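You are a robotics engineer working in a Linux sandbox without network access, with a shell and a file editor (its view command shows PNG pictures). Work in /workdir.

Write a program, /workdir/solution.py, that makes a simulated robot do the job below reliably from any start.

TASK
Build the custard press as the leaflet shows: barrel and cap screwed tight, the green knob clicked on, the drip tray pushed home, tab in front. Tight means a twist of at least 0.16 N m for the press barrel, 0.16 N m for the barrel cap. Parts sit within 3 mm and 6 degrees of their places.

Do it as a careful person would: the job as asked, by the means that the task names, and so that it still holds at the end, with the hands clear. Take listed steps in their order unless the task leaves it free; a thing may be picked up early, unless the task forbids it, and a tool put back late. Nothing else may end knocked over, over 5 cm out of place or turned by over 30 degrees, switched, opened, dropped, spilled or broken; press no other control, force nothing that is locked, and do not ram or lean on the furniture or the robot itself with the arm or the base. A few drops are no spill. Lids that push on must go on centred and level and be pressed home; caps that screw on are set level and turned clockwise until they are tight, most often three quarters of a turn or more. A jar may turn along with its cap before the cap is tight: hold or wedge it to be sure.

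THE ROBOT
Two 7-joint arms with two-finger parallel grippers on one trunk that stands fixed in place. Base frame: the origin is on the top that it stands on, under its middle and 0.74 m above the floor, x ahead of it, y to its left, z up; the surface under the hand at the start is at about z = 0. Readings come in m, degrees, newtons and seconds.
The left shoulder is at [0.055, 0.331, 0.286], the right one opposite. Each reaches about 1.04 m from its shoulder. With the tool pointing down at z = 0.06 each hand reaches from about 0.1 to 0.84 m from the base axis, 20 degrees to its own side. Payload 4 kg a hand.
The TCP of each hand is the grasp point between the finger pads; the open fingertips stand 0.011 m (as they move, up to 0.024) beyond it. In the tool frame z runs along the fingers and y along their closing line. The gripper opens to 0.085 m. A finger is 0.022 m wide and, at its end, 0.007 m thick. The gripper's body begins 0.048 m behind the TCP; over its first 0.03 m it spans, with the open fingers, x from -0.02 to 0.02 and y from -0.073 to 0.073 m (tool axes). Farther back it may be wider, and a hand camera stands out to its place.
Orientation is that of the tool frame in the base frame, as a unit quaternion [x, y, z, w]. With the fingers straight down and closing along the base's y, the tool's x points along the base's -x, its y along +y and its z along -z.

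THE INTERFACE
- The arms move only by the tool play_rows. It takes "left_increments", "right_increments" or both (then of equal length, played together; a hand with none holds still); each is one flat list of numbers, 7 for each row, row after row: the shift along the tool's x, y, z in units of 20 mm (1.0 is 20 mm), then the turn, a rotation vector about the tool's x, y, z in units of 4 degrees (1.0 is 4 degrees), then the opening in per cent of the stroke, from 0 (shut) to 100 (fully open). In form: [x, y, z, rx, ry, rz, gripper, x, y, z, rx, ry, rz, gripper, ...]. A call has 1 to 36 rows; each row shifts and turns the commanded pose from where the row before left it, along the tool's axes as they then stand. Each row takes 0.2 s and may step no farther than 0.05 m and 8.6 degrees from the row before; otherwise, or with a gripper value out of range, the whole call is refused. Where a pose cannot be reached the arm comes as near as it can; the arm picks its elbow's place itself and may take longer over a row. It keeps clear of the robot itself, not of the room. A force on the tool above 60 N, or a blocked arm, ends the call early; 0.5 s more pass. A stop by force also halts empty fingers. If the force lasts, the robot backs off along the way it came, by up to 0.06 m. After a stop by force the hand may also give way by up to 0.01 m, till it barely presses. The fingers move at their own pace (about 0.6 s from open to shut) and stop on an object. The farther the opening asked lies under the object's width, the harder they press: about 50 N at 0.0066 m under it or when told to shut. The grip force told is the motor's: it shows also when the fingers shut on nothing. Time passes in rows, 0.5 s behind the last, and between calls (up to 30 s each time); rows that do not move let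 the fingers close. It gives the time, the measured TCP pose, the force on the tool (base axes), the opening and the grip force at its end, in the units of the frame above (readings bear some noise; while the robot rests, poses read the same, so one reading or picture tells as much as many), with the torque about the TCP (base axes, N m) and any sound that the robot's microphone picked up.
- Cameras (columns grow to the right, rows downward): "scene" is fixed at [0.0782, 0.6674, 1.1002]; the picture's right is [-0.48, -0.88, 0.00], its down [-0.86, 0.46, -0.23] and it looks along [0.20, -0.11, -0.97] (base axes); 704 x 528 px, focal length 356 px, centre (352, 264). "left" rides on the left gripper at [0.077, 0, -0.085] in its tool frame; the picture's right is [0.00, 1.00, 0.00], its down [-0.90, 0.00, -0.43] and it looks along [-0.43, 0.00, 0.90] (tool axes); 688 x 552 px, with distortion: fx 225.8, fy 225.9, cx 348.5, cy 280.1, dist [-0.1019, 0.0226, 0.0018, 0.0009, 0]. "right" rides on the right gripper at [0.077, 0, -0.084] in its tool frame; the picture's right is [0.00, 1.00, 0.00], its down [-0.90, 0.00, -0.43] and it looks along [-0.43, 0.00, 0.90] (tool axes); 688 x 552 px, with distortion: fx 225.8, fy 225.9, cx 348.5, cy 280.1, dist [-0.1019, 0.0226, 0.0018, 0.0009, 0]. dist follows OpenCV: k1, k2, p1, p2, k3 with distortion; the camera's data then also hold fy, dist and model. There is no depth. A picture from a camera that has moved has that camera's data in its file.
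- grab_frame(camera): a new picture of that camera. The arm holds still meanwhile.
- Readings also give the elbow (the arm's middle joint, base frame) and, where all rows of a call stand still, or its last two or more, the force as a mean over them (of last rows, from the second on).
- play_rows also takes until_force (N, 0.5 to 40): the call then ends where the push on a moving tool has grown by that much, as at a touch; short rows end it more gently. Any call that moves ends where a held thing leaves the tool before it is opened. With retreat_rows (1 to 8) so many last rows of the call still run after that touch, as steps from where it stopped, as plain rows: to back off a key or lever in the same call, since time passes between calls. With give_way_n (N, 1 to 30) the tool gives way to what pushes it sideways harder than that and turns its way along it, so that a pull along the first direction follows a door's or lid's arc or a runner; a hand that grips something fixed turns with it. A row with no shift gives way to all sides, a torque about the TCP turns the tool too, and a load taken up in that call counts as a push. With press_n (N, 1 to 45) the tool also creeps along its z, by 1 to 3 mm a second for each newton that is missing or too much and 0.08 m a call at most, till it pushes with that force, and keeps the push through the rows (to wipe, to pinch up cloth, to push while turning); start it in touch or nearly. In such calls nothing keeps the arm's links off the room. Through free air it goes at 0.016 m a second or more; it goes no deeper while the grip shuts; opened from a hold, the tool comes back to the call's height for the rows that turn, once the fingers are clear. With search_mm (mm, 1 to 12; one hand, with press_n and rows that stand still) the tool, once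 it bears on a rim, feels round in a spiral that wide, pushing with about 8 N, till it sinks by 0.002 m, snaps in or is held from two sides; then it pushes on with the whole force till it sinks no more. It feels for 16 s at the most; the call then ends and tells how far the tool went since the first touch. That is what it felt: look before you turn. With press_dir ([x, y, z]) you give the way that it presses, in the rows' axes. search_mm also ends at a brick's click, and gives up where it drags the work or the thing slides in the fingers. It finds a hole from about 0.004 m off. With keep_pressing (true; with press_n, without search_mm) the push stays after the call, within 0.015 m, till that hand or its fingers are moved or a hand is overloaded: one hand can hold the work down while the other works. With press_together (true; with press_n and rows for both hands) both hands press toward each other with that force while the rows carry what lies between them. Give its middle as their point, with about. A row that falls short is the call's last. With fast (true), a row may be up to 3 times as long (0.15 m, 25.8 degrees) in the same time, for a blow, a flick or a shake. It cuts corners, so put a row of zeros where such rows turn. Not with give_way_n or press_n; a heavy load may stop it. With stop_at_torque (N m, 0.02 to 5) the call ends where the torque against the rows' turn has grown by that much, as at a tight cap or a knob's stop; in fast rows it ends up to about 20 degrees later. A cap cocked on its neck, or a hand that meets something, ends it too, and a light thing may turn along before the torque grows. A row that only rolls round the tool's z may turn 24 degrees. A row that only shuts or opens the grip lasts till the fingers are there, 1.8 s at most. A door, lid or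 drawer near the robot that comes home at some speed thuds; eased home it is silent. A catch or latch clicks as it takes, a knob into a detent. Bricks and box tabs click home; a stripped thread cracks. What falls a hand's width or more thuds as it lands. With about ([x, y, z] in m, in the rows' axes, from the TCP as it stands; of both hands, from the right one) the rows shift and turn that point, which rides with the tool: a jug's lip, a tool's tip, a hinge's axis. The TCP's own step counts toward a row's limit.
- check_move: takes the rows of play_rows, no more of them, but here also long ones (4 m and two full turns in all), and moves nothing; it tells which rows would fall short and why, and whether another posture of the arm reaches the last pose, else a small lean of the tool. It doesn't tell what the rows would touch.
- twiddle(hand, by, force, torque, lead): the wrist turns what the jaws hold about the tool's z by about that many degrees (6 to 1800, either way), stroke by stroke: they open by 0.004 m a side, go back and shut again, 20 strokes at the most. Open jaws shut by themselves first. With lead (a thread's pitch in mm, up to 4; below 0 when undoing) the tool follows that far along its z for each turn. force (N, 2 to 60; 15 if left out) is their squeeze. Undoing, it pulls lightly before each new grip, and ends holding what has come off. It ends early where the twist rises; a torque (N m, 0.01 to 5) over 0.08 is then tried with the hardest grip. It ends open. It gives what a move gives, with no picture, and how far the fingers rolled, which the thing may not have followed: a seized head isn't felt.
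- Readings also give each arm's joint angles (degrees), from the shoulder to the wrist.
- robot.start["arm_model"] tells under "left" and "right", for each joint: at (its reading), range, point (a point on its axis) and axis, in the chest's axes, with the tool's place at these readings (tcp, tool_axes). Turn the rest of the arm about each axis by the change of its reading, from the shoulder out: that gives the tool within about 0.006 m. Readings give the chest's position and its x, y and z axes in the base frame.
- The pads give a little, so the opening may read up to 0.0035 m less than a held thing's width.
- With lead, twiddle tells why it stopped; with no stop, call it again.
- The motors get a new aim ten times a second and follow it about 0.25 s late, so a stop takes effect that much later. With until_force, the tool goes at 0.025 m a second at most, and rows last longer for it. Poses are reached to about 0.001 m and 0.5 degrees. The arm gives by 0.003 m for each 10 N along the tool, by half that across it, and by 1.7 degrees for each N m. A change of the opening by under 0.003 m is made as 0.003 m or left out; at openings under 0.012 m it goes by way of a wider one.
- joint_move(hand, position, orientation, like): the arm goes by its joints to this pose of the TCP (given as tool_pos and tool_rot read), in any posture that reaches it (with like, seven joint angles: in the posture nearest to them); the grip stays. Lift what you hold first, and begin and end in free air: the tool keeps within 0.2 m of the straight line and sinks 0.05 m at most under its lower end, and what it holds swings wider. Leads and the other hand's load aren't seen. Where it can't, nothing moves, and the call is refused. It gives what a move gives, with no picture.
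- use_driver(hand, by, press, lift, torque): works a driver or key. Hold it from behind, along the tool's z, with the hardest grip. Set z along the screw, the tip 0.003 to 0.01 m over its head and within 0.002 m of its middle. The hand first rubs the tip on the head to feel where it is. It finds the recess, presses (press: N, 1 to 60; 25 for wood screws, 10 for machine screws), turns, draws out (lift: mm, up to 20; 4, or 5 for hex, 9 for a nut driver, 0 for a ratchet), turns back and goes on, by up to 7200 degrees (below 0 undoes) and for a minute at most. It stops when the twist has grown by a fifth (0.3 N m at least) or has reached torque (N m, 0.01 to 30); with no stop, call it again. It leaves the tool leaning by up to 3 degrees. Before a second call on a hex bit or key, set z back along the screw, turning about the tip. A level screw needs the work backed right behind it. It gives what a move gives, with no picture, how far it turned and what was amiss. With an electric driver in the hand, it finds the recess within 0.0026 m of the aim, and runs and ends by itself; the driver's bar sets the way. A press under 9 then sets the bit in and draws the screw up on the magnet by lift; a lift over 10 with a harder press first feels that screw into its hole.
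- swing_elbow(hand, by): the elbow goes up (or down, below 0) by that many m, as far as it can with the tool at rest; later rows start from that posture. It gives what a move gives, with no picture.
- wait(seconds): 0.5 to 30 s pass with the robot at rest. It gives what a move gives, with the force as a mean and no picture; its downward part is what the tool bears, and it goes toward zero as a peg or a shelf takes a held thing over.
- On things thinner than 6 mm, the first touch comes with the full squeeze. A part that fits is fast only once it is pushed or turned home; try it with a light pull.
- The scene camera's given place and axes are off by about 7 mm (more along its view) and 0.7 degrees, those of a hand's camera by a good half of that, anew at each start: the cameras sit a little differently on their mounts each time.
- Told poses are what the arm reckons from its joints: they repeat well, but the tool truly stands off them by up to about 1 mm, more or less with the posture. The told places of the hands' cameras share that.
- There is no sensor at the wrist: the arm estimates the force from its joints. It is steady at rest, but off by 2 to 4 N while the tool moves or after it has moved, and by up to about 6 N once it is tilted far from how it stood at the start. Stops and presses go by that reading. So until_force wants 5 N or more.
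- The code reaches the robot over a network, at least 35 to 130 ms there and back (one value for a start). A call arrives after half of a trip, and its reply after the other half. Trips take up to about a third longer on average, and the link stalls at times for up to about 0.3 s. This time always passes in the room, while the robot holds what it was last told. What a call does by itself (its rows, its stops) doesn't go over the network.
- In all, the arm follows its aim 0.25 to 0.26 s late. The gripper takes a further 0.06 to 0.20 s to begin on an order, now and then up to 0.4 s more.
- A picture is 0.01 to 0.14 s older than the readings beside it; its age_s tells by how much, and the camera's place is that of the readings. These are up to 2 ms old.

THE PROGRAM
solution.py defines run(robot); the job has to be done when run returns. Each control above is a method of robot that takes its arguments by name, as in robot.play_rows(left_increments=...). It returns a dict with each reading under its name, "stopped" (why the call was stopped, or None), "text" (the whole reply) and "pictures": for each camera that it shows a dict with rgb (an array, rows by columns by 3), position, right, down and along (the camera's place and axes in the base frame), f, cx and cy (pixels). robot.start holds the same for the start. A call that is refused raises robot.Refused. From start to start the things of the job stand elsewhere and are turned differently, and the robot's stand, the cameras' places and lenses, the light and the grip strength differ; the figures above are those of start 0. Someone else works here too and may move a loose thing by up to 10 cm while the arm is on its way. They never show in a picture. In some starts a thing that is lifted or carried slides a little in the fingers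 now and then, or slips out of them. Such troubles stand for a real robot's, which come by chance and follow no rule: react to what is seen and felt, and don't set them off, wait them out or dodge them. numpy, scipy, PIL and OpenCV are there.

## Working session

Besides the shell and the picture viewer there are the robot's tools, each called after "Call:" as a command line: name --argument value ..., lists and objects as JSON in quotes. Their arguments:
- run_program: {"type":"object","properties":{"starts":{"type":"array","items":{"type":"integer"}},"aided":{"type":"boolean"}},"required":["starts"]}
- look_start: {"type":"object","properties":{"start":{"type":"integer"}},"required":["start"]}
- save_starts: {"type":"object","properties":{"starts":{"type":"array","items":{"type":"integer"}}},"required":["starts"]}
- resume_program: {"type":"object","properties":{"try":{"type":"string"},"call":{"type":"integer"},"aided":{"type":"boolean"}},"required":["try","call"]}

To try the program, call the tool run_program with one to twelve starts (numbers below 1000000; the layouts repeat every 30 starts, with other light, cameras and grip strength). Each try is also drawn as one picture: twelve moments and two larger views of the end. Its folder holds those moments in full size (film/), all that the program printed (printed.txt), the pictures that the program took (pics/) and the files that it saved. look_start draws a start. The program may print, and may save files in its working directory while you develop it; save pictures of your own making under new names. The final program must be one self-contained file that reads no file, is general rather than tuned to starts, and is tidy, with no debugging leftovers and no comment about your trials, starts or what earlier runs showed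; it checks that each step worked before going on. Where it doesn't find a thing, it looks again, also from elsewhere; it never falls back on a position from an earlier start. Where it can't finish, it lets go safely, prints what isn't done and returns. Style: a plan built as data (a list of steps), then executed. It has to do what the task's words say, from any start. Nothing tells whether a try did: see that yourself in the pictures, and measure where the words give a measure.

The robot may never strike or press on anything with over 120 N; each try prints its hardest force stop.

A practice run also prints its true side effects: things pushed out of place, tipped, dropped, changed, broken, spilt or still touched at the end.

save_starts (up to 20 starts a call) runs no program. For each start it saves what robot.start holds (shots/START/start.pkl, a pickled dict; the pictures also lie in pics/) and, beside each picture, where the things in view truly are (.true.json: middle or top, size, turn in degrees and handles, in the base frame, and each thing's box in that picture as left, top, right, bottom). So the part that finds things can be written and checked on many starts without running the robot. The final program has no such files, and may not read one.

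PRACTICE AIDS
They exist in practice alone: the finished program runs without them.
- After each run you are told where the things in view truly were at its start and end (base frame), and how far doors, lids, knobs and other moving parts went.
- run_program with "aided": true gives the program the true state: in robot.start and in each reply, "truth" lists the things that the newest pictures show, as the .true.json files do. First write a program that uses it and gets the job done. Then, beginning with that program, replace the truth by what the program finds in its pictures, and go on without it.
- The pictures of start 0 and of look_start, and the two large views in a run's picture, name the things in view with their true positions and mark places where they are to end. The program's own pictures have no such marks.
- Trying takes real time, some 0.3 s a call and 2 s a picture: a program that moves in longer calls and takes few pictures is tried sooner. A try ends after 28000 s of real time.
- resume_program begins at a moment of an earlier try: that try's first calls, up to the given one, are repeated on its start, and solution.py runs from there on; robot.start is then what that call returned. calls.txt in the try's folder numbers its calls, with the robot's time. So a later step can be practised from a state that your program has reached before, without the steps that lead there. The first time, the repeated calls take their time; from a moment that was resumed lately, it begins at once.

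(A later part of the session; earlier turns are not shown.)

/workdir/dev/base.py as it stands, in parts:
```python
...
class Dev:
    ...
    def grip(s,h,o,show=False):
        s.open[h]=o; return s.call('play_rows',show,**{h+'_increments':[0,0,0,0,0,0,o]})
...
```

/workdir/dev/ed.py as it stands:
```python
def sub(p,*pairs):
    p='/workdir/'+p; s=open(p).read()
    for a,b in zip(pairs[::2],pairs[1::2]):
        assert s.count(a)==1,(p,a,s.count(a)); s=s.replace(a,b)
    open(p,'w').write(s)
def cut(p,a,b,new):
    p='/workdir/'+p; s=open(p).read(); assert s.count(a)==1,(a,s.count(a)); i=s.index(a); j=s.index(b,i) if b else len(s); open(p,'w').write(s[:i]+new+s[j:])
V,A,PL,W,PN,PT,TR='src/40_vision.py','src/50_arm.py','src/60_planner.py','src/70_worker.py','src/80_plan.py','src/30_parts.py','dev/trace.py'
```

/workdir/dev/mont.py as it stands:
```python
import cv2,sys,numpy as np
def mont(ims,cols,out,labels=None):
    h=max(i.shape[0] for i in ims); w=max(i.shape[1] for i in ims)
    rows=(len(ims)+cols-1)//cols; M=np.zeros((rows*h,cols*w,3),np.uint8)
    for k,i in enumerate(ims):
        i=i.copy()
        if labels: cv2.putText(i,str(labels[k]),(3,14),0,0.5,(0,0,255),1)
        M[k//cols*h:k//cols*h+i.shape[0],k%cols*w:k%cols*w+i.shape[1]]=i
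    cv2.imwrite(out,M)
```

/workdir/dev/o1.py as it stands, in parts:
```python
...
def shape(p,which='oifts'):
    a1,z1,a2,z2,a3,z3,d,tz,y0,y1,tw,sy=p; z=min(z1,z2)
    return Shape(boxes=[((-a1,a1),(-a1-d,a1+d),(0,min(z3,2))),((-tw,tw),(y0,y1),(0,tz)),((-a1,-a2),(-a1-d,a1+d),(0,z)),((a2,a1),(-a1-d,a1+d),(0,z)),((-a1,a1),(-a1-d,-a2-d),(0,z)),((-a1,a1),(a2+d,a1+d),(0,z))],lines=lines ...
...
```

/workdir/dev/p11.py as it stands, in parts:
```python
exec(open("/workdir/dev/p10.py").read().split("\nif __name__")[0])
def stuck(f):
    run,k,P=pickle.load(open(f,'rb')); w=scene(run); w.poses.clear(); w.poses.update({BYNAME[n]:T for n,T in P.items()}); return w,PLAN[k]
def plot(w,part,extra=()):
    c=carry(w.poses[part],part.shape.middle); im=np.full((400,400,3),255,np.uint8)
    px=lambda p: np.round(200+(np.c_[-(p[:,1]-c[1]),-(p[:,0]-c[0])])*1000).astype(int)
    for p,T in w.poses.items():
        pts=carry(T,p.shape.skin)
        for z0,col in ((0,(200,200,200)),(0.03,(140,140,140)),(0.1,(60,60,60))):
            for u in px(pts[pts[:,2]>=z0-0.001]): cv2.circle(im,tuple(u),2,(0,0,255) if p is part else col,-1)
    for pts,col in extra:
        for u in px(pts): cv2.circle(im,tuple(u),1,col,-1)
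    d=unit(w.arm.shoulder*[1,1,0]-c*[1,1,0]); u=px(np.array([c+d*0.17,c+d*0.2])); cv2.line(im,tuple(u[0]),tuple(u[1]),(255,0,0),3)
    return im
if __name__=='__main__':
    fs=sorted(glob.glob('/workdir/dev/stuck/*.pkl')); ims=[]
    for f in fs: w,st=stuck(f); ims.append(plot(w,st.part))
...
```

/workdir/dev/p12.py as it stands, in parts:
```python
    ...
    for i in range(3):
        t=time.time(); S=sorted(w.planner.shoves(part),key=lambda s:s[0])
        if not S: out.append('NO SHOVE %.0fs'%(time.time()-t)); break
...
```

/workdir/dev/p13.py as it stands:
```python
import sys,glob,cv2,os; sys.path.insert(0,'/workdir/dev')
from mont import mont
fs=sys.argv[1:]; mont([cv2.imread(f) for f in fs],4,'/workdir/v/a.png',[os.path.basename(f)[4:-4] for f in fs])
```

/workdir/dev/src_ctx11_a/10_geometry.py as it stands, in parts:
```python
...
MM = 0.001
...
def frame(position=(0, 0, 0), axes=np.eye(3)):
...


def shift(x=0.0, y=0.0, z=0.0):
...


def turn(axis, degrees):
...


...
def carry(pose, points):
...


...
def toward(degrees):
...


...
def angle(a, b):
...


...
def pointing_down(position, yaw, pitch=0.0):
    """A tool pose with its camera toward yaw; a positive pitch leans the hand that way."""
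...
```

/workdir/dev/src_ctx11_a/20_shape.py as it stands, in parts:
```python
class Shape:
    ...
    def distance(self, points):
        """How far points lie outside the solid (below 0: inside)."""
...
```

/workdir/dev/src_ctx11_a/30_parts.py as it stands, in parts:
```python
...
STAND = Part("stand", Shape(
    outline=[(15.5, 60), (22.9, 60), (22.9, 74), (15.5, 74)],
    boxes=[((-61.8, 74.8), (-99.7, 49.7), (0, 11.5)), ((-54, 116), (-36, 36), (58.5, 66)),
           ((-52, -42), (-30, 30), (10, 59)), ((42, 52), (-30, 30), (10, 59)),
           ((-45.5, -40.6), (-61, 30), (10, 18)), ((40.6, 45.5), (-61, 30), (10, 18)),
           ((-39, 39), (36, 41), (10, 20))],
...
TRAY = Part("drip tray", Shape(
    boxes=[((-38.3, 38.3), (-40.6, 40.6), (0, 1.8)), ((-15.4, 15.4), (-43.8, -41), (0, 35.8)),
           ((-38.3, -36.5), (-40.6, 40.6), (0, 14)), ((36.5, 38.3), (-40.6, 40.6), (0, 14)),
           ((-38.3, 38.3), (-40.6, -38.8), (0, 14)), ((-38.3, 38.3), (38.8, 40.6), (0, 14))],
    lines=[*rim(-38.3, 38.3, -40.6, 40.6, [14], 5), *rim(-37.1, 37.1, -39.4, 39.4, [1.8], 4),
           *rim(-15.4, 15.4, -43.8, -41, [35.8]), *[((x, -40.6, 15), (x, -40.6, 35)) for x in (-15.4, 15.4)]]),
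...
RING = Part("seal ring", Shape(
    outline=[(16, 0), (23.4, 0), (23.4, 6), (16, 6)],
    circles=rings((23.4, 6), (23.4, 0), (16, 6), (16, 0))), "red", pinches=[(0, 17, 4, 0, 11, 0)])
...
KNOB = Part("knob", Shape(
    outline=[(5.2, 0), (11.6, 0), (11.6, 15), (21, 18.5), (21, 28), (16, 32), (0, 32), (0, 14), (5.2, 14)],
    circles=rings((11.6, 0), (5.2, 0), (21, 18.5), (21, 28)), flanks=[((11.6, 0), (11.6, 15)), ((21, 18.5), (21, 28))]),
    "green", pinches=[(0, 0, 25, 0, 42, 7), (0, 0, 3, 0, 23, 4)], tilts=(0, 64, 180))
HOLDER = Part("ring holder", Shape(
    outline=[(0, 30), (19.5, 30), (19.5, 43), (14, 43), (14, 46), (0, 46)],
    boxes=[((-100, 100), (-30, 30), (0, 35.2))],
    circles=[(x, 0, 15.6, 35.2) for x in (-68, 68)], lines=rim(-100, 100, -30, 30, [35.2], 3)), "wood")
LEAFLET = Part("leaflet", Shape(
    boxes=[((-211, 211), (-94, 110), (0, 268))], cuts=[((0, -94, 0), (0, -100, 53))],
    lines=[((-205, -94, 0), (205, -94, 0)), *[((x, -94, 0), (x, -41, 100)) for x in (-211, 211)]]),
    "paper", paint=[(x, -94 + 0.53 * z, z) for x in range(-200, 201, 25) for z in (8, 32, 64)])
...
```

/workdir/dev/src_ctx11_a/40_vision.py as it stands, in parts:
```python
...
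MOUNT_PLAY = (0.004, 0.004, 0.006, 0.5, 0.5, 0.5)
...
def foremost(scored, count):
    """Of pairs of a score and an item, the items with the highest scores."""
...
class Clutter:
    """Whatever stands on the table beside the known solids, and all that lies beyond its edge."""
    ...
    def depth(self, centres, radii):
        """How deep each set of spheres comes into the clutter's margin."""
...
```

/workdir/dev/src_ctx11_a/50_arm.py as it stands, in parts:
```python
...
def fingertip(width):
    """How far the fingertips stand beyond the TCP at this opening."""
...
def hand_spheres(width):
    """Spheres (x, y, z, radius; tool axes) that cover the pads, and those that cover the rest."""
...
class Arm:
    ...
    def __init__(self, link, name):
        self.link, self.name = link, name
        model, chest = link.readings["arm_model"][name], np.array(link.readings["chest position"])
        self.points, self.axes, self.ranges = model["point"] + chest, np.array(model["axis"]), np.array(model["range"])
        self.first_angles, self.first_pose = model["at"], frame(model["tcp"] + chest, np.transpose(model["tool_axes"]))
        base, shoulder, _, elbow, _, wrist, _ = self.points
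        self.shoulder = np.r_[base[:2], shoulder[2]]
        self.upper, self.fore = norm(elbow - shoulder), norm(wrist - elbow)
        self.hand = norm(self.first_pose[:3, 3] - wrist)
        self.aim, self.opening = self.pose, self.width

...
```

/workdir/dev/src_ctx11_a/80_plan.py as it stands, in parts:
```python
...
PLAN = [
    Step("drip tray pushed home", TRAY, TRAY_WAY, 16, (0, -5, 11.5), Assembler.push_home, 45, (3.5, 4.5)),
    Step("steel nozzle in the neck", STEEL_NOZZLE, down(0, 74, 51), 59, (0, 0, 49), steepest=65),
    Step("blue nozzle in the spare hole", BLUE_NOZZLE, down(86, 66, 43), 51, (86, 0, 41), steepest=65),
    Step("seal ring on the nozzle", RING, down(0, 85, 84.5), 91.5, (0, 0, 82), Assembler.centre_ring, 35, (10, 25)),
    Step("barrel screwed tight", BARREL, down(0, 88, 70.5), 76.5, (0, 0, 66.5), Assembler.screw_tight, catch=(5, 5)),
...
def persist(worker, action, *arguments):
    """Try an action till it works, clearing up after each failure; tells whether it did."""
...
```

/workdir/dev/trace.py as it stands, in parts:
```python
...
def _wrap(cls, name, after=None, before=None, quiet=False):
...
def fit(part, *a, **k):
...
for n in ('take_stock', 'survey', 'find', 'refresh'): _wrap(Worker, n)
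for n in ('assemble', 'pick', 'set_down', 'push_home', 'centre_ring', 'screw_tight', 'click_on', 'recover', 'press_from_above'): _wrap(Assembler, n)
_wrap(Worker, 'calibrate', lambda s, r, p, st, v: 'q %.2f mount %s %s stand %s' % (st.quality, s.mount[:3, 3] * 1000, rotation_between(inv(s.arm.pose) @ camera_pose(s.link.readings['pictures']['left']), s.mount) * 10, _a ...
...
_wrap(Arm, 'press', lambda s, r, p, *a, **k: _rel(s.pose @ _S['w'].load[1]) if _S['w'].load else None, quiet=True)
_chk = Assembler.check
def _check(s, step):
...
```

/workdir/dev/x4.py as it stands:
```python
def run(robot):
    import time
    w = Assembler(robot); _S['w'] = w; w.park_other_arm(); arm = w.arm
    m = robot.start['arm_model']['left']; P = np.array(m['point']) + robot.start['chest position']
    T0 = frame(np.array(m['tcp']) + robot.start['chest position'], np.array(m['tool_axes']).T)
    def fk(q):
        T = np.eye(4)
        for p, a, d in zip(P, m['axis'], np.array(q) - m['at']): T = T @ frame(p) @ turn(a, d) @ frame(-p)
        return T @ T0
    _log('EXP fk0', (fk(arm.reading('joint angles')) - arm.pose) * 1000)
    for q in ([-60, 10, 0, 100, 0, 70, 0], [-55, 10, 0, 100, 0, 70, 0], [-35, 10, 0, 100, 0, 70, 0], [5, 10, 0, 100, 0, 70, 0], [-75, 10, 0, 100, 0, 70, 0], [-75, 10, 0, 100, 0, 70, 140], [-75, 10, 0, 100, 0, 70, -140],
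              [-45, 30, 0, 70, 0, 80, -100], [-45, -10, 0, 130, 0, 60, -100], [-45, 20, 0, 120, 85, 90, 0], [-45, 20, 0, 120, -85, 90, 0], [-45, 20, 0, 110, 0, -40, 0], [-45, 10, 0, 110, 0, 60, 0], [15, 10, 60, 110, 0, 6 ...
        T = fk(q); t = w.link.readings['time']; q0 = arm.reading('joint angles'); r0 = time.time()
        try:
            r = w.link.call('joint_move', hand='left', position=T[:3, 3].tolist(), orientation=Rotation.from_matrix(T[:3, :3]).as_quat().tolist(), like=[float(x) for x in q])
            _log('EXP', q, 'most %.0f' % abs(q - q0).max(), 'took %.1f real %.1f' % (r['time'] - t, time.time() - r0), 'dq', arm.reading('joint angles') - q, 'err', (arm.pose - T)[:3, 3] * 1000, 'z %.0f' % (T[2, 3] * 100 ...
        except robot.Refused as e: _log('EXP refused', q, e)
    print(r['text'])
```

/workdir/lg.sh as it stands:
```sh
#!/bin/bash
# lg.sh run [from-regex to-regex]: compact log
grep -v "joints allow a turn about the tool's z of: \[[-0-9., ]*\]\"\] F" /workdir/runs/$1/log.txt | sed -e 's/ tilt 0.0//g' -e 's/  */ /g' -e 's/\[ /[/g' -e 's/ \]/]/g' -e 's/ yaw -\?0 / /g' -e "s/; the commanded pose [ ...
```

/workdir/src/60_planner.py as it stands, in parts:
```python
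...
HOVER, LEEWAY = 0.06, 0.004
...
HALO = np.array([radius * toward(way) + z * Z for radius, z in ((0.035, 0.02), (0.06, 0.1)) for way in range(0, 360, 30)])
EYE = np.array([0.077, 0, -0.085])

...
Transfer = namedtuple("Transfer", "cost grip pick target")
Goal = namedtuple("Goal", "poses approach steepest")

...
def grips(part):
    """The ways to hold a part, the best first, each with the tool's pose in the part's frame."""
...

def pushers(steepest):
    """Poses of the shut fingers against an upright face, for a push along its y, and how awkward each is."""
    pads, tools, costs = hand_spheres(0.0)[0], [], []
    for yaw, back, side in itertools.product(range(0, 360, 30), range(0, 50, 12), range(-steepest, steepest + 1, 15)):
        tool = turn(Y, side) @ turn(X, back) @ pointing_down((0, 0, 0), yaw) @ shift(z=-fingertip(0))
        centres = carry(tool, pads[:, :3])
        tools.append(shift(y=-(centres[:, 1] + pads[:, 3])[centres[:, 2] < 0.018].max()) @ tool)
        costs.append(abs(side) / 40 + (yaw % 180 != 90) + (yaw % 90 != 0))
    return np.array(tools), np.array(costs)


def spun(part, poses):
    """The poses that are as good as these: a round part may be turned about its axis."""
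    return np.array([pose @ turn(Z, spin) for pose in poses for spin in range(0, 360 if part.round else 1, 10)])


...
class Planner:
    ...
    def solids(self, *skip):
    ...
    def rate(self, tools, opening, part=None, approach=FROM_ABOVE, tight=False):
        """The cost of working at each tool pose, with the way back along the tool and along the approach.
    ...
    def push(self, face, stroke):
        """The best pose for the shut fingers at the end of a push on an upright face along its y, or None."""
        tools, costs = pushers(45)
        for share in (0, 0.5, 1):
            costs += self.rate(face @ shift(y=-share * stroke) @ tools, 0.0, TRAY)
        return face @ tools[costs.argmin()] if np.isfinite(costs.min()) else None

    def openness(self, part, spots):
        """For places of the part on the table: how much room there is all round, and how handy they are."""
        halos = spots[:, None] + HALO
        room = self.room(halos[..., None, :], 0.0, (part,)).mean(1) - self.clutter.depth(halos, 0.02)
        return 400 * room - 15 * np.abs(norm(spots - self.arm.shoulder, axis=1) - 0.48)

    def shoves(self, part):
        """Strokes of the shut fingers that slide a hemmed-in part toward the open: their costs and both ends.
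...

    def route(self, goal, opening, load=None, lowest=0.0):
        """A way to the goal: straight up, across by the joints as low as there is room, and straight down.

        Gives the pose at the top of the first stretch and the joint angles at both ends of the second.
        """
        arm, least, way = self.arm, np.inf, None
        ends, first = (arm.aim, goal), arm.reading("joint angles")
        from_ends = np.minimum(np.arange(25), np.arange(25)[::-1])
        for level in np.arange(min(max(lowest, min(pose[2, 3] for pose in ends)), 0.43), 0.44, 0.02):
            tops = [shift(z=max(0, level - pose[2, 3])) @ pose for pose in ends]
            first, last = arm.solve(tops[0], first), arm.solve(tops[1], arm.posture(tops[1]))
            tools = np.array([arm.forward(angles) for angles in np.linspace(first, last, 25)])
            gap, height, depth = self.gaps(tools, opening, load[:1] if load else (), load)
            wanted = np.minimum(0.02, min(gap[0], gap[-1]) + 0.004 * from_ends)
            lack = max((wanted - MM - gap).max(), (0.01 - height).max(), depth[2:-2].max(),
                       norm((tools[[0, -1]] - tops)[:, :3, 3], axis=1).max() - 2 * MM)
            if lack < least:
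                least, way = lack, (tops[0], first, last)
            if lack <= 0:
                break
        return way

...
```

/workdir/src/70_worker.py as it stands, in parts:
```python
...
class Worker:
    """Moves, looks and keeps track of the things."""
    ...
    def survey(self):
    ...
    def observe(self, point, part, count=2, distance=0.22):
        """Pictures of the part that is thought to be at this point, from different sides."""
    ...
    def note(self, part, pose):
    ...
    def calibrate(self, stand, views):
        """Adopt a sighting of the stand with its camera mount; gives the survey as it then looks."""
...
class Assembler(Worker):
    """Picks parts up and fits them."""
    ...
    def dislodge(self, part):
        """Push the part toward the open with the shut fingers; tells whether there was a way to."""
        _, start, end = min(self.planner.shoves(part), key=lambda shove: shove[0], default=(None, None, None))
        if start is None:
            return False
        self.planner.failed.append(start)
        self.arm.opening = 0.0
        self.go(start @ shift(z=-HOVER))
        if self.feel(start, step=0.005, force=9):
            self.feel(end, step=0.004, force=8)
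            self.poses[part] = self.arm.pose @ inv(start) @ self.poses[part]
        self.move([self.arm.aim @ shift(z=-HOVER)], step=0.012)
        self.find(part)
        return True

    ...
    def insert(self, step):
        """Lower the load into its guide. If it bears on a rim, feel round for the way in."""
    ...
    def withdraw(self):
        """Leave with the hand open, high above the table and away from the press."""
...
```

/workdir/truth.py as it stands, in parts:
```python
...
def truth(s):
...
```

View /workdir/v/a.png

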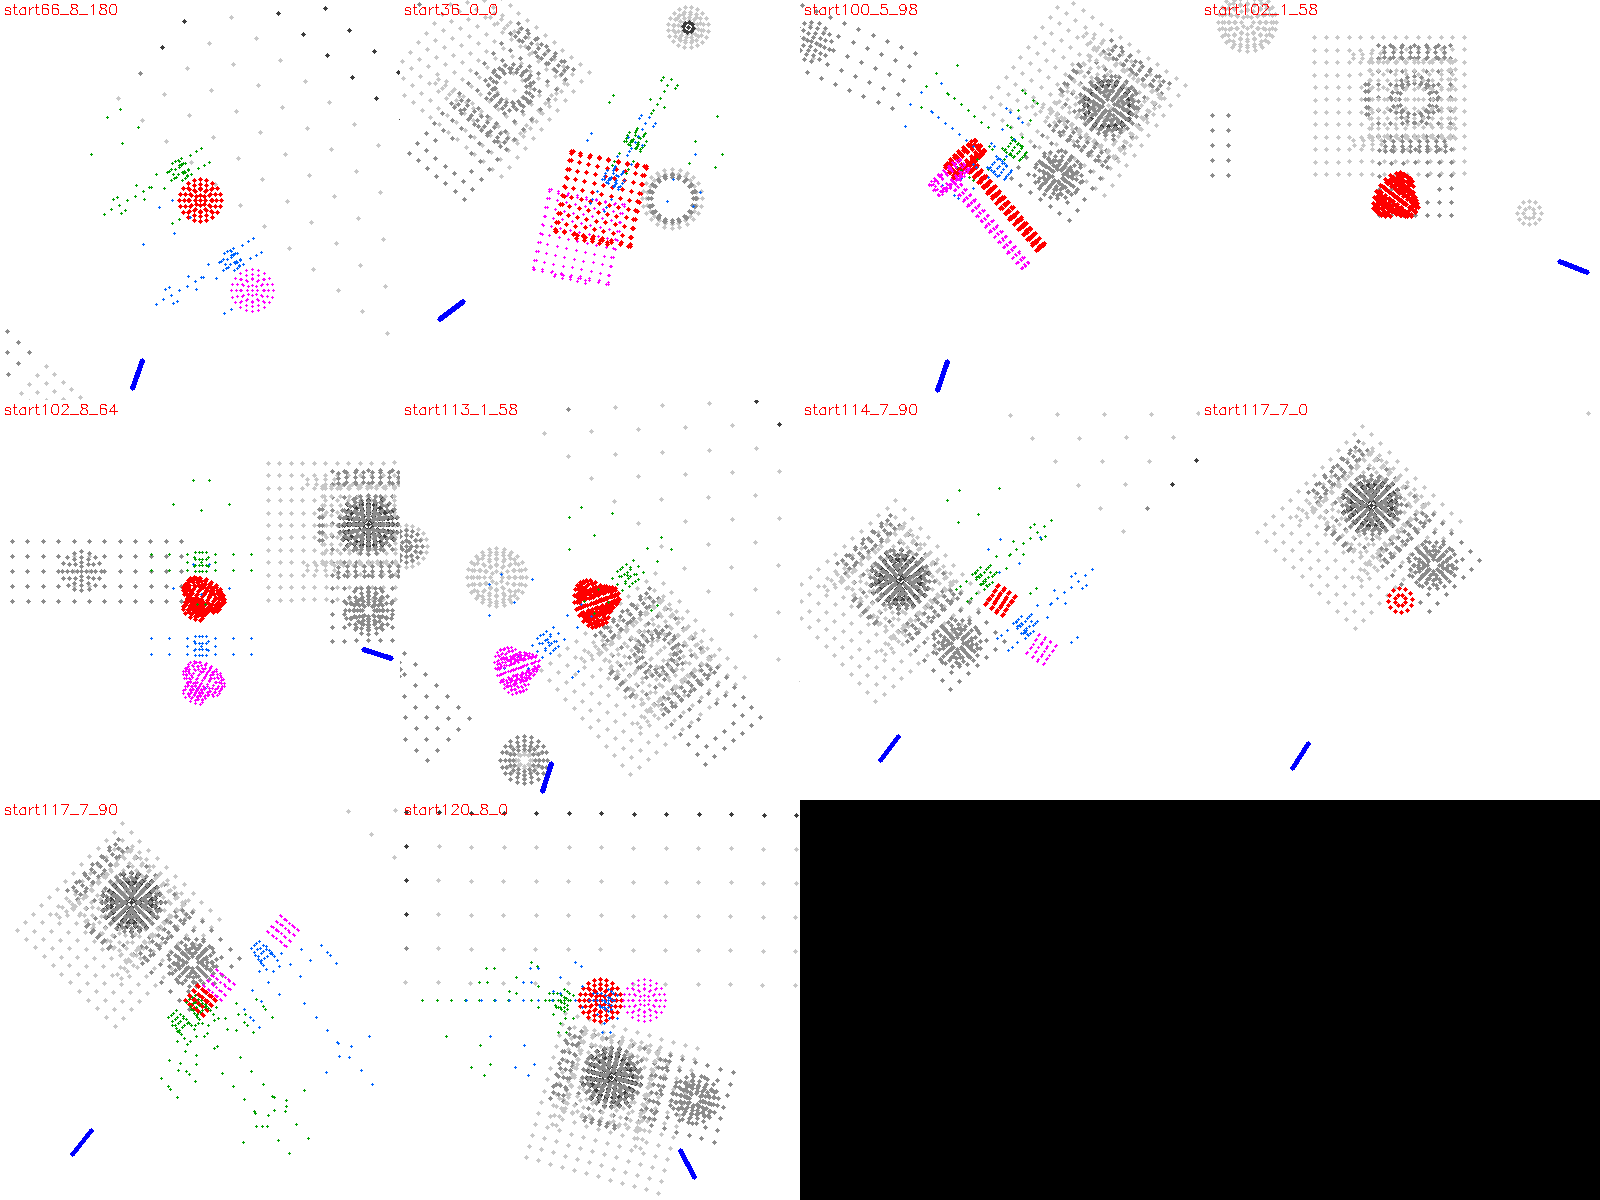

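```bash
cd /workdir && python - <<'E'
exec(open('/workdir/dev/ed.py').read())
cut(PL,'def pushers(steepest):','def spun(','''def pushers(backs, sides):
    """Poses of the shut fingers with their tip at the origin, leaning back and aside for a push along y.

    Gives the poses, how awkward each is, and the centres of their pads' spheres.
    """
    yaw, back, side = np.transpose(list(itertools.product(range(0, 360, 30), backs, sides)))
    tools = np.array([turn(Y, s) @ turn(X, b) @ pointing_down((0, 0, 0), y) @ shift(z=-fingertip(0))
                      for y, b, s in zip(yaw, back, side)])
    costs = abs(side) / 40 + np.maximum(-back, 0) / 24 + (yaw % 180 != 90) + (yaw % 90 != 0)
    return tools, costs, np.array([carry(tool, SHUT_PADS[:, :3]) for tool in tools])


def shifted(poses, moves):
    """Each pose shifted by its own move."""
    poses = poses.copy()
    poses[:, :3, 3] += moves
    return poses


''')
sub(PL,'''EYE = np.array''','''SHUT_PADS = hand_spheres(0.0)[0]
EYE = np.array''',
'''        tools, costs = pushers(45)
        for share in (0, 0.5, 1):
            costs += self.rate(face @ shift(y=-share * stroke) @ tools, 0.0, TRAY)
        return face @ tools[costs.argmin()] if np.isfinite(costs.min()) else None
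''','''        tools, costs, pads = pushers(range(0, 50, 12), range(-45, 46, 15))
        fronts = np.where(pads[..., 2] < 0.018, pads[..., 1] + SHUT_PADS[:, 3], -1).max(1)
        tools = face @ shifted(tools, -np.outer(fronts, Y))
        for share in (0, 0.5, 1):
            costs += self.rate(frame(-share * stroke * face[:3, 1]) @ tools, 0.0, TRAY)
        return tools[costs.argmin()] if np.isfinite(costs.min()) else None
''')
cut(PL,'    def openness(self, part, spots):','    def route(','''    def slides(self, part, way):
        """The moves by which the part can slide this way, with what each gains in room and reach.

        A side that the part grazes is taken to guide it.
        """
        moves = np.outer(np.arange(0, 0.13, 0.02), toward(way))
        skins, lengths = carry(self.poses[part], part.shape.skin) + moves[:, None], norm(moves, axis=1)
        gaps = self.room(skins, 0.0, (part,)) - self.clutter.depth(skins, 0.0)
        free = np.logical_and.accumulate(gaps > min(gaps[0], 0) - MM - 0.08 * lengths)
        spots = skins.mean(1) * [1, 1, 0]
        halos = spots[:, None] + HALO
        room = self.room(halos[..., None, :], 0.0, (part,)).mean(1) - self.clutter.depth(halos, 0.02)
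        merits = 400 * room - 15 * np.abs(norm(spots - self.arm.shoulder, axis=1) - 0.48) - 10 * lengths
        return list(zip(moves[free], merits[free] - merits[0]))[1:]

    def behind(self, part, way):
        """Poses of the shut fingers just behind the part for a push this way, and their costs."""
        pose, (tools, costs, pads) = self.poses[part], pushers(range(-36, 61, 12), range(-75, 76, 15))
        skin = carry(pose, part.shape.skin)
        line = frame([*skin.mean(0)[:2], skin[:, 2].min()]) @ turn(Z, way - 90)
        lowest = (pads[..., 2] - SHUT_PADS[:, 3]).min(1)
        for height in (0.003, 0.0145):
            moves = np.outer(height - lowest, Z) - (part.shape.radius + 0.04) * Y
            for _ in range(8):
                gaps = (part.shape.distance(carry(inv(pose) @ line, pads + moves[:, None])) - SHUT_PADS[:, 3]).min(1)
                moves[:, 1] += gaps - LEEWAY
            yield line @ shifted(tools, moves), np.where(gaps < LEEWAY + MM, costs + 100 * height, np.inf)

    def strokes(self, part):
        """Strokes of the shut fingers that slide the part to where it has more room: their costs and both ends."""
        def add_costs(tools, costs, *rating):
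            live = np.isfinite(costs)
            return tools[live], costs[live] + self.rate(rating[0] @ tools[live] @ rating[1], 0.0, *rating[2:])

        for way in range(0, 360, 10):
            slides = self.slides(part, way)
            for tools, costs in self.behind(part, way) if any(gain > 0 for _, gain in slides) else ():
                costs = costs + self.rate(tools, 0.0, approach=[])
                tools, costs = tools[np.isfinite(costs)], costs[np.isfinite(costs)]
                costs += self.rate(tools @ shift(z=-HOVER), 0.0)
                for move, gain in slides:
                    tools, costs = tools[np.isfinite(costs)], costs[np.isfinite(costs)]
                    ends = frame(move + LEEWAY * toward(way)) @ tools
                    costs += 0.2 * self.rate(ends, 0.0, part, [])
                    totals = costs + self.rate(ends @ shift(z=-HOVER), 0.0, part) - gain
                    if gain > 0 and np.isfinite(totals).any():
                        yield Stroke(totals.min(), tools[totals.argmin()], ends[totals.argmin()])

    def shove(self, part):
        """The best stroke to free a hemmed-in part, going by how well it can be taken afterward; or None."""
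        def outlook(stroke):
            poses = spun(part, [stroke.end @ inv(stroke.start) @ self.poses[part]])
            return min(12, *(grip.cost + self.rate(poses @ grip.pose, grip.opening, part).min() for grip in grips(part)))

        strokes = foremost(((-stroke.cost, stroke) for stroke in self.strokes(part)), 15)
        return min(strokes, key=lambda stroke: stroke.cost + outlook(stroke), default=None)

''')
sub(PL,'''        def add_costs(tools, costs, *rating):
            live = np.isfinite(costs)
            return tools[live], costs[live] + self.rate(rating[0] @ tools[live] @ rating[1], 0.0, *rating[2:])

''','',
'''Goal = namedtuple(''','''Stroke = namedtuple("Stroke", "cost start end")
Goal = namedtuple(''')
sub(W,'''        _, start, end = min(self.planner.shoves(part), key=lambda shove: shove[0], default=(None, None, None))
        if start is None:
            return False
''','''        if not (stroke := self.planner.shove(part)):
            return False
        _, start, end = stroke
''')
sub('dev/p12.py','S=sorted(w.planner.shoves(part),key=lambda s:s[0])','S=w.planner.shove(part); S=[S] if S else []')
E
time (ls dev/stuck/*.pkl | timeout 570 xargs -n 5 -P 2 python dev/p12.py); python dev/p13.py dev/stuck/*.png
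```

```text
038_start113_1_58.pkl OK take inf | n1 c2.6 L104 lean 0 29s take 1.1 | direct 3.6 l35/25
032_start66_8_180.pkl OK take 1.6 | n1 c-0.1 L124 lean 15 34s take 1.1 | to t82 c9.4 l55 w23 25s | direct 2.7 l49/15
035_start36_0_0.pkl OK take inf | n1 c2.4 L44 lean 12 23s take 2.8 | to t0 c10.0 l35 w31 5s | direct 6.3 l0/0
038_start114_7_90.pkl OK take inf | n1 c1.9 L84 lean 15 42s take 1.1 | to t90 c6.3 l5 w24 16s | to t0 c6.4 l35 w24 3s | direct 1.5 l0/0
038_start117_7_0.pkl OK take inf | n1 c7.4 L44 lean 50 25s take 0.9 | direct 2.3 l0/0
038_start100_5_98.pkl OK take inf | n1 c4.5 L44 lean 19 32s take 3.3 | to t98 c11.0 l27 w10 20s | to t0 c6.3 l33 w10 2s | direct 0.0 l0/0
038_start117_7_90.pkl OK take inf | n1 c5.4 L124 lean 30 23s take 1.1 | to t0 c7.8 l25 w24 3s | direct 1.5 l0/0
039_start120_8_0.pkl OK take inf | n1 c6.4 L24 lean 28 16s take 4.8 | direct 5.1 l15/15
038_start102_1_58.pkl OK take inf | n1 c13.9 L64 lean 61 21s take 2.1 | direct 5.4 l17/55
038_start102_8_64.pkl OK take inf | n1 c0.4 L84 lean 0 29s take 1.0 | direct 3.4 l40/25
real	3m19.429s
user	6m0.713s
sys	0m0.989s
```

View /workdir/v/a.png

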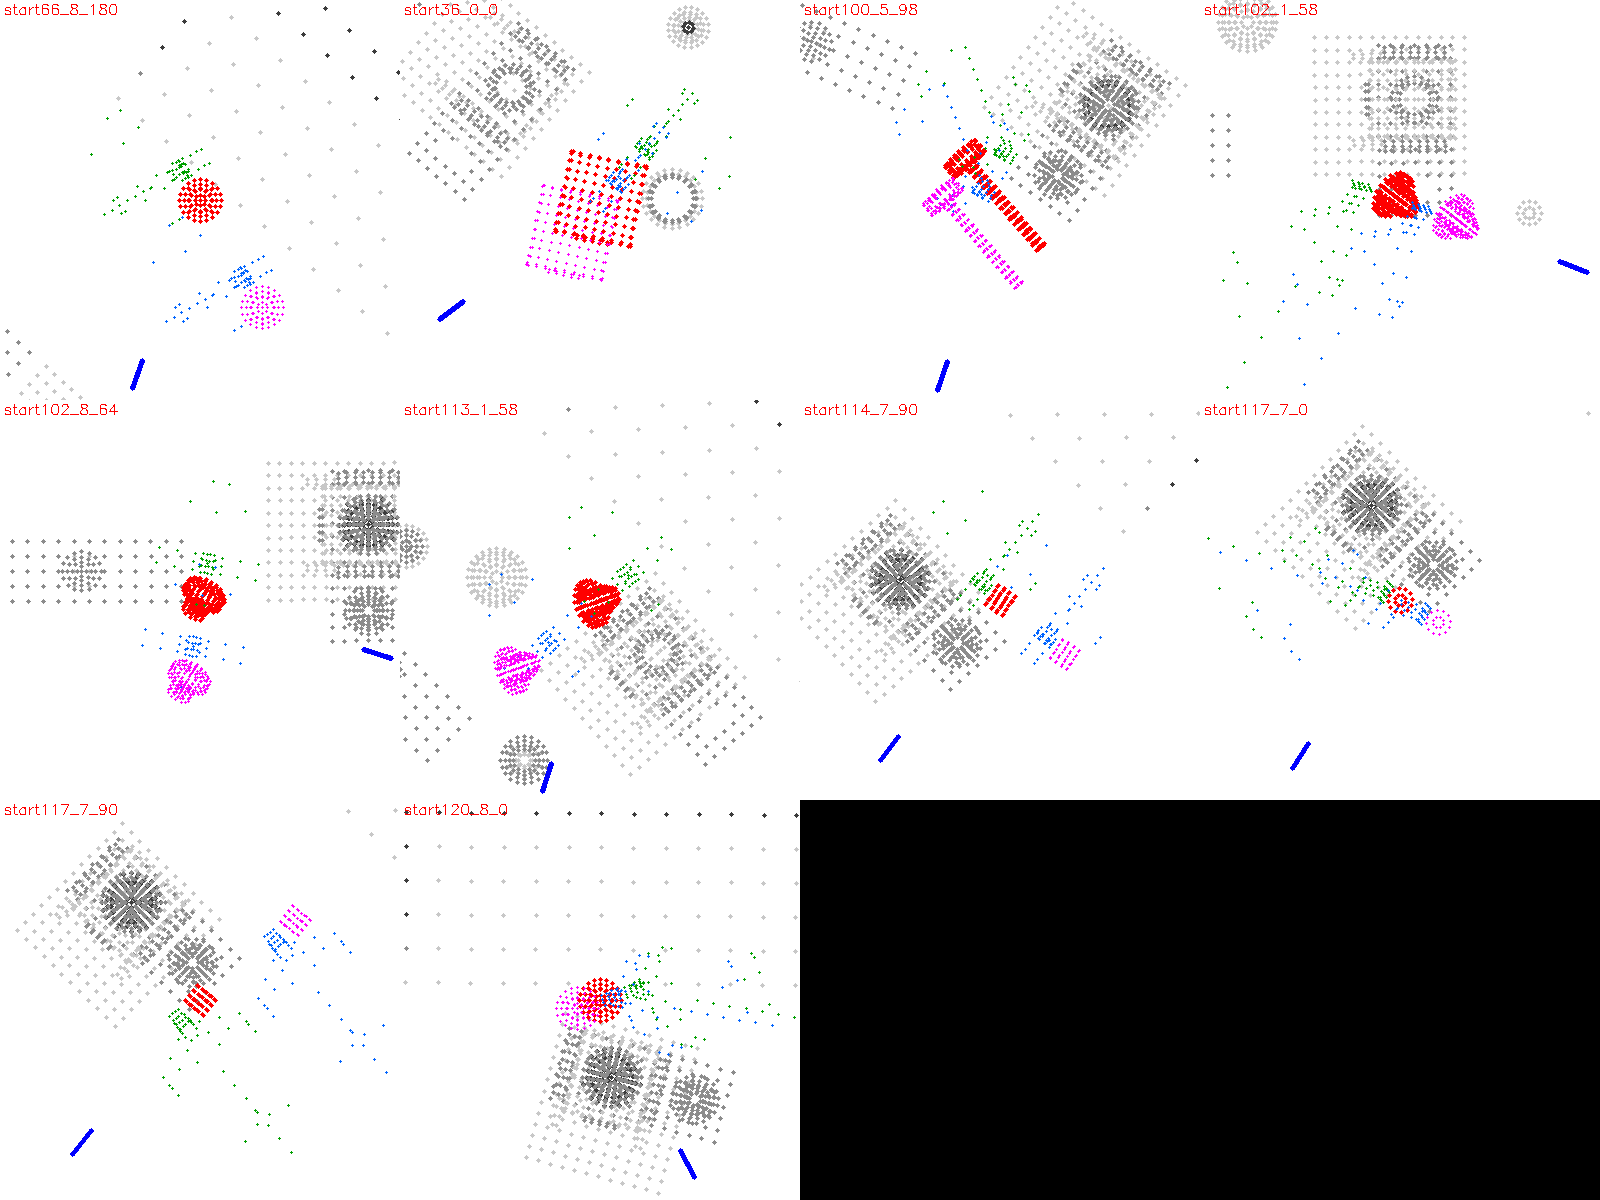

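```bash
cd /workdir && cat build.sh b.sh; python - <<'E'
exec(open('/workdir/dev/ed.py').read())
sub(TR,"'recover', 'press_from_above')","'recover', 'press_from_above', 'dislodge', 'make_room')",
"_chk = Assembler.check","_wrap(Planner, 'shove', lambda s, r, p, part: r and 'cost %.1f from %s by %s lean %.0f' % (r.cost, r.start[:3, 3] * 1000, (r.end - r.start)[:3, 3] * 1000, angle(r.start[:3, 2], -Z)), quiet=True)\n_chk = Assembler.check")
import sys; sys.path.insert(0,'/workdir'); import truth, pickle, numpy as np
st=truth.start(0); print([k for k in st]); 
def plain(x):
    if isinstance(x,dict): return {k:plain(v) for k,v in x.items()}
    return np.asarray(x).tolist()
open('/workdir/dev/x8.py','w').write('''
_MODEL = %r
def run(robot):
    robot.start.setdefault("arm_model", {k: {a: np.array(b) for a, b in v.items()} for k, v in _MODEL.items()})
    worker = Assembler(robot)
    _find, _sight = Worker.find, Worker.sightings
    Worker.find = lambda s, part, *a, **k: _find(s, part, *a, **k) if part is KNOB else None
    def sightings(s, part, field):
        if part is RING:
            for st in PLAN[:8]: s.seated[st.part] = frame(np.multiply(st.seat, MM))
            s.note(STAND, s.poses[STAND])
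        return _sight(s, part, field) if part is KNOB or not part.pinches else []
    Worker.sightings = sightings
    persist(worker, worker.take_stock)
    Worker.find, Worker.sightings = _find, _sight
    print(persist(worker, worker.assemble, PLAN[8])); worker.withdraw()
''' % plain(st['arm_model']))
E
./build.sh src/[1-8]0*.py dev/trace.py dev/x8.py; tail -3 runs/039_start120/calls.txt
```

```text
#!/bin/bash
# usage: build.sh files... -> solution.py
out=/workdir/solution.py; : > $out
for f in "$@"; do cat $f >> $out; printf '\n\n' >> $out; done
python - <<'P'
s=open('/workdir/solution.py').read().rstrip()+'\n'
open('/workdir/solution.py','w').write(s); compile(s,'solution.py','exec')
P
#!/bin/bash
cd /workdir; ./build.sh src/[1-8]0*.py dev/trace.py
['stopped', 'text', 'time', 'left_tool_pos', 'left_tool_rot', 'left_ft_force', 'left_moment', 'left_gripper_width', 'left_grasp_force', 'left_joint angles', 'left_elbow', 'right_tool_pos', 'right_tool_rot', 'right_ft_force', 'right_moment', 'right_gripper_width', 'right_grasp_force', 'right_joint angles', 'right_elbow', 'chest position', 'chest axes', 'pictures', 'arm_model']
589 1299.7 s joint_move
590 1302.2 s joint_move
591 1303.0 s play_rows
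```

Call:
resume_program --try "039_start120" --call 591

```text
start 120: the program crashed; ended at 1754 s after 297 calls; force stops 0; side effects: none; picture: runs/040_start120/film.png
truly, at the start (base frame, m): press stand middle [0.395, 0.535, 0.037], turned -104.0 degrees; steel nozzle middle [0.161, 0.883, 0.018], turned 28.0 degrees; blue nozzle middle [0.085, 0.781, 0.018], turned 164.0 degrees; seal ring middle [0.235, 0.815, 0.046], turned 90.0 degrees; press piston middle [0.275, 0.342, 0.062], turned 84.0 degrees; portion collar middle [0.26, 0.427, 0.01], turned -109.0 degrees; drip tray middle [0.201, 0.604, 0.018], turned 114.0 degrees; press barrel middle [0.171, 0.352, 0.028], turned 68.0 degrees; barrel cap middle [0.435, 0.705, 0.009], turned 97.0 degrees; palm knob middle [0.4, 0.841, 0.016], turned 64.0 degrees; brown egg middle [0.314, -0.016, 0.036], turned 90.0 degrees; brown egg middle [0.314, -0.084, 0.036], turned 90.0 degrees; lifting knob middle [0.32, 0.08, 0.018], turned 90.0 degrees; brown egg middle [0.246, -0.016, 0.036], turned 90.0 degrees; long sleeve middle [0.255, 0.06, 0.03], turned 90.0 degrees; egg holder middle [0.28, -0.05, 0.011], turned -90.0 degrees
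truly, at the end (base frame, m): press stand middle [0.443, 0.461, 0.037], turned -118.0 degrees; blue nozzle middle [0.438, 0.399, 0.059], turned 74.0 degrees; press piston middle [0.478, 0.473, 0.15], turned 8.0 degrees; portion collar middle [0.478, 0.474, 0.18], turned -72.0 degrees; drip tray middle [0.472, 0.476, 0.03], turned -118.0 degrees; press barrel middle [0.478, 0.474, 0.114], turned 161.0 degrees; barrel cap middle [0.478, 0.474, 0.161], turned -20.0 degrees; palm knob middle [0.518, 0.395, 0.016], turned 116.0 degrees; custard press leaflet middle [0.653, 0.553, 0.133], turned -90.0 degrees; lifting knob middle [0.32, 0.08, 0.018], turned 90.0 degrees; short sleeve middle [0.255, 0.123, 0.015], turned 90.0 degrees; long sleeve middle [0.255, 0.06, 0.03], turned 90.0 degrees; brown egg middle [0.314, -0.016, 0.036], turned 90.0 degrees
truly, parts that move: pink snack box right inner wall turns from 90 (shut) to 0 (open) degrees: 0 at the start, 0 to 0 on the way, 0 at the end; pink snack box right wall top turns from 90 (shut) to 0 (open) degrees: 0 at the start, 0 to 0 on the way, 0 at the end
Trouble: the stand is nowhere in sight.
Trouble: the stand is nowhere in sight.
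Trouble: the stand is nowhere in sight.
Trouble: the stand is nowhere in sight.
Trouble: the arm fell short.
Trouble: the stand is not where it was.
Traceback (most recent call last):
  File "solution.py", line 2035, in run
    print(persist(worker, worker.assemble, PLAN[8])); worker.withdraw()
          ~~~~~~~^^^^^^^^^^^^^^^^^^^^^^^^^^^^^^^^^^
  File "solution.py", line 1923, in persist
    action(*arguments)
    ~~~~~~^^^^^^^^^^^^
  File "solution.py", line 1959, in g
    try: r = f(self, *a, **k)
             ~^^^^^^^^^^^^^^^
  File "solution.py", line 1846, in assemble
    self.find(part)
    ~~~~~~~~~^^^^^^
  File "solution.py", line 1959, in g
    try: r = f(self, *a, **k)
             ~^^^^^^^^^^^^^^^
  File "solution.py", line 1467, in find
    points = [carry(self.poses[part], part.shape.middle) if part in self.poses else self.lost[part]]
                                                                                    ~~~~~~~~~^^^^^^
KeyError: <<run_path>.Part object at 0x7fb82e8b64e0>
```

```bash
cd /workdir && ./lg.sh 040_start120 | head -90
```

```text
[0 p0 1303s] take_stock 
[0 p0 1303s] survey 
[46 p10 1363s] !! take_stock the stand is nowhere in sight
[46 p10 1363s] recover 
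[47 p10 1371s] take_stock 
[47 p10 1371s] survey 
[90 p20 1429s] !! take_stock the stand is nowhere in sight
[90 p20 1429s] recover 
[91 p20 1437s] take_stock 
[91 p20 1437s] survey 
[134 p30 1493s] !! take_stock the stand is nowhere in sight
[134 p30 1493s] recover 
[135 p30 1500s] take_stock 
[135 p30 1500s] survey 
[178 p40 1557s] !! take_stock the stand is nowhere in sight
[178 p40 1557s] recover 
[179 p40 1565s] take_stock 
[179 p40 1565s] survey 
[222 p50 1621s] calibrate -> q 0.39 mount [75.4 3.5 -89.7] [0.2 -3. -0.2] stand [426.6 554.5 0.] yaw -105
[222 p50 1621s] sightings leaflet -> 0.56 [612.2 549.5 0.] yaw -91 | 0.28 [634.8 -115. 0.] yaw -90
[222 p50 1621s] sightings ring holder -> 0.60 [235. 814.1 0.] yaw 90 | 0.10 [313.9 -78.6 0.] yaw -89
[230 p51 1644s] !! take_stock the arm fell short
[230 p51 1644s] recover 
[232 p51 1647s] take_stock 
[232 p51 1647s] survey 
[277 p61 1705s] calibrate -> q 0.47 mount [78.1 0.7 -91.4] [-4.7 1.3 1.6] stand [433.3 491.1 0.] yaw -95
[277 p61 1705s] sightings leaflet -> 0.62 [614.3 549.6 0.] yaw -90 | 0.39 [633.2 -107.2 0.] yaw -90
[277 p61 1705s] sightings ring holder -> 0.77 [235.4 812.8 0.] yaw 90 | 0.13 [243.4 -8.8 0.] yaw 180
[295 p65 1749s] sightings stand -> 0.10 [382.3 480.2 0.] yaw 81
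[295 p65 1749s] locate stand -> False 
[295 p65 1749s] !! take_stock the stand is not where it was
[295 p65 1749s] recover 
[297 p65 1754s] assemble knob
[297 p65 1754s] find knob
```

View /workdir/runs/040_start120/film.png

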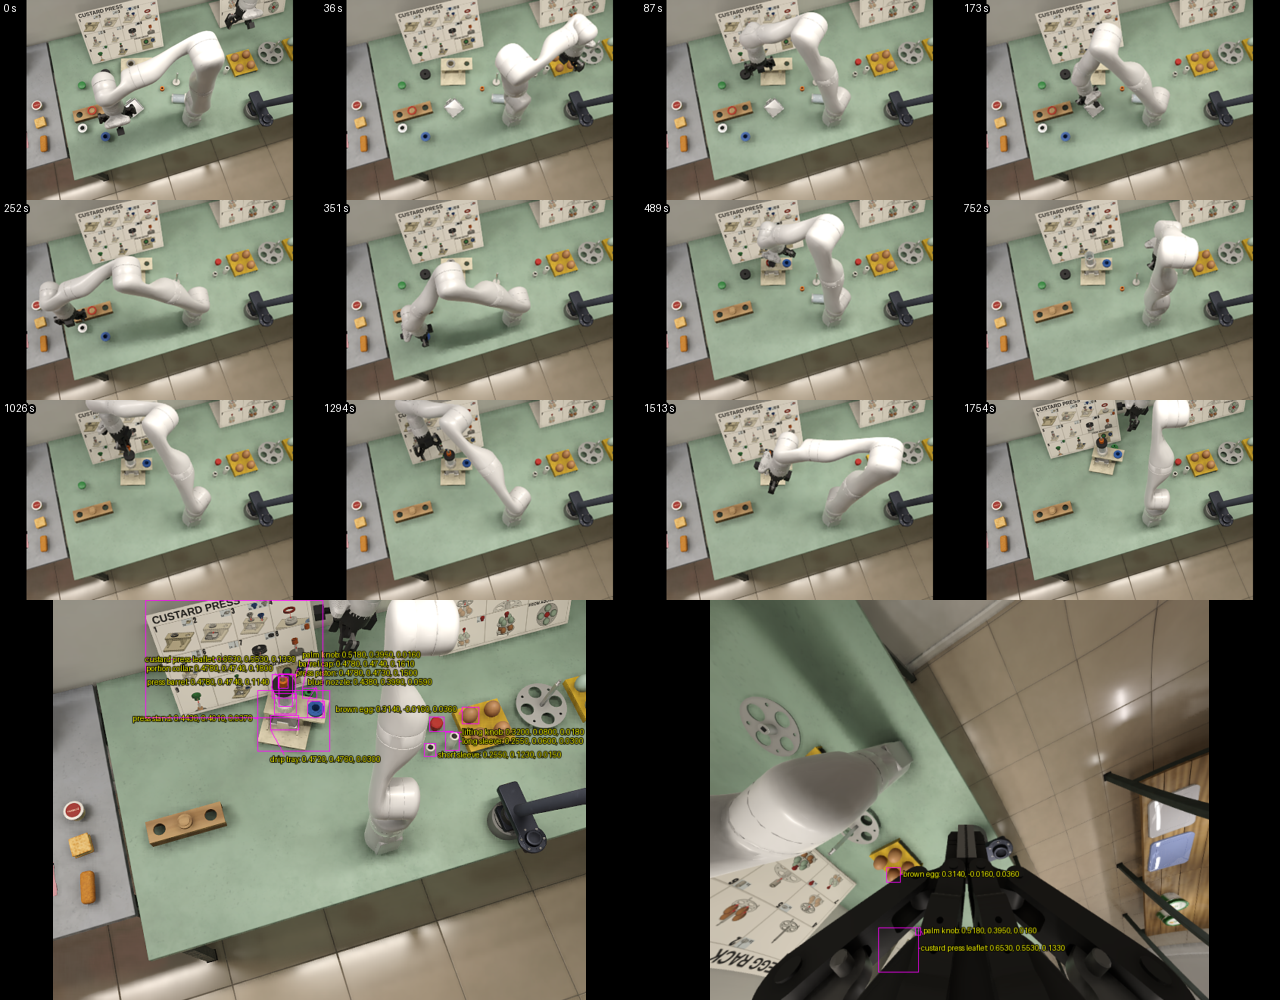

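```bash
cd /workdir && python - <<'E'
s=open('dev/x8.py').read(); i=s.index('    worker = Assembler(robot)')
open('dev/x8.py','w').write(s[:i]+'''    w = Assembler(robot); _S['w'] = w
    for st in PLAN[:8]: w.seated[st.part] = frame(np.multiply(st.seat, MM))
    w.note(STAND, shift(0.4263, 0.5546) @ turn(Z, -105))
    views = w.survey()
    field = w.calibrate(fit(STAND, w.poses[STAND], views, w.solids(STAND), reaches=(6, 4, 3, 2, 1.5), mount_play=MOUNT_PLAY), views)
    for part in (LEAFLET, HOLDER): w.note(part, w.sightings(part, field)[0].pose)
    w.planner.clutter = Clutter(field, w.solids())
    close = w.observe(carry(w.poses[STAND], STAND.shape.middle), STAND, count=4)
    field = w.calibrate(fit(STAND, w.poses[STAND], close + views, w.solids(STAND), mount_play=MOUNT_PLAY), views)
    w.lost[KNOB] = np.array([0.45, 0.6, 0])
    w.planner.clutter = Clutter(field, w.solids() + [(KNOB.shape, shift(0.503, 0.566))])
    print(persist(w, w.assemble, PLAN[8])); w.withdraw()
''')
E
./build.sh src/[1-8]0*.py dev/trace.py dev/x8.py
```

```text
(no output)
```

Call:
resume_program --try "039_start120" --call 591

```text
start 120: the program ran to its end; ended at 1733 s after 171 calls; force stops 0; side effects: none; picture: runs/041_start120/film.png
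truly, at the start (base frame, m): press stand middle [0.395, 0.535, 0.037], turned -104.0 degrees; steel nozzle middle [0.161, 0.883, 0.018], turned 28.0 degrees; blue nozzle middle [0.085, 0.781, 0.018], turned 164.0 degrees; seal ring middle [0.235, 0.815, 0.046], turned 90.0 degrees; press piston middle [0.275, 0.342, 0.062], turned 84.0 degrees; portion collar middle [0.26, 0.427, 0.01], turned -109.0 degrees; drip tray middle [0.201, 0.604, 0.018], turned 114.0 degrees; press barrel middle [0.171, 0.352, 0.028], turned 68.0 degrees; barrel cap middle [0.435, 0.705, 0.009], turned 97.0 degrees; palm knob middle [0.4, 0.841, 0.016], turned 64.0 degrees; brown egg middle [0.314, -0.016, 0.036], turned 90.0 degrees; brown egg middle [0.314, -0.084, 0.036], turned 90.0 degrees; lifting knob middle [0.32, 0.08, 0.018], turned 90.0 degrees; brown egg middle [0.246, -0.016, 0.036], turned 90.0 degrees; long sleeve middle [0.255, 0.06, 0.03], turned 90.0 degrees; egg holder middle [0.28, -0.05, 0.011], turned -90.0 degrees
truly, at the end (base frame, m): press stand middle [0.395, 0.535, 0.037], turned -105.0 degrees; blue nozzle middle [0.403, 0.472, 0.059], turned 80.0 degrees; press piston middle [0.426, 0.555, 0.15], turned 28.0 degrees; portion collar middle [0.427, 0.555, 0.18], turned -84.0 degrees; drip tray middle [0.42, 0.556, 0.03], turned -105.0 degrees; press barrel middle [0.426, 0.555, 0.114], turned 174.0 degrees; barrel cap middle [0.426, 0.555, 0.161], turned -7.0 degrees; palm knob middle [0.426, 0.555, 0.214], turned -161.0 degrees; short sleeve middle [0.255, 0.123, 0.015], turned 90.0 degrees; brown egg middle [0.246, -0.016, 0.036], turned 90.0 degrees; brown egg middle [0.314, -0.016, 0.036], turned 90.0 degrees; egg holder middle [0.28, -0.05,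 0.011], turned -90.0 degrees; brown egg middle [0.246, -0.084, 0.036], turned 90.0 degrees; brown egg middle [0.314, -0.084, 0.036], turned 90.0 degrees
Trouble: the knob is no longer where it was.
Trouble: the knob is no longer where it was.
True
```

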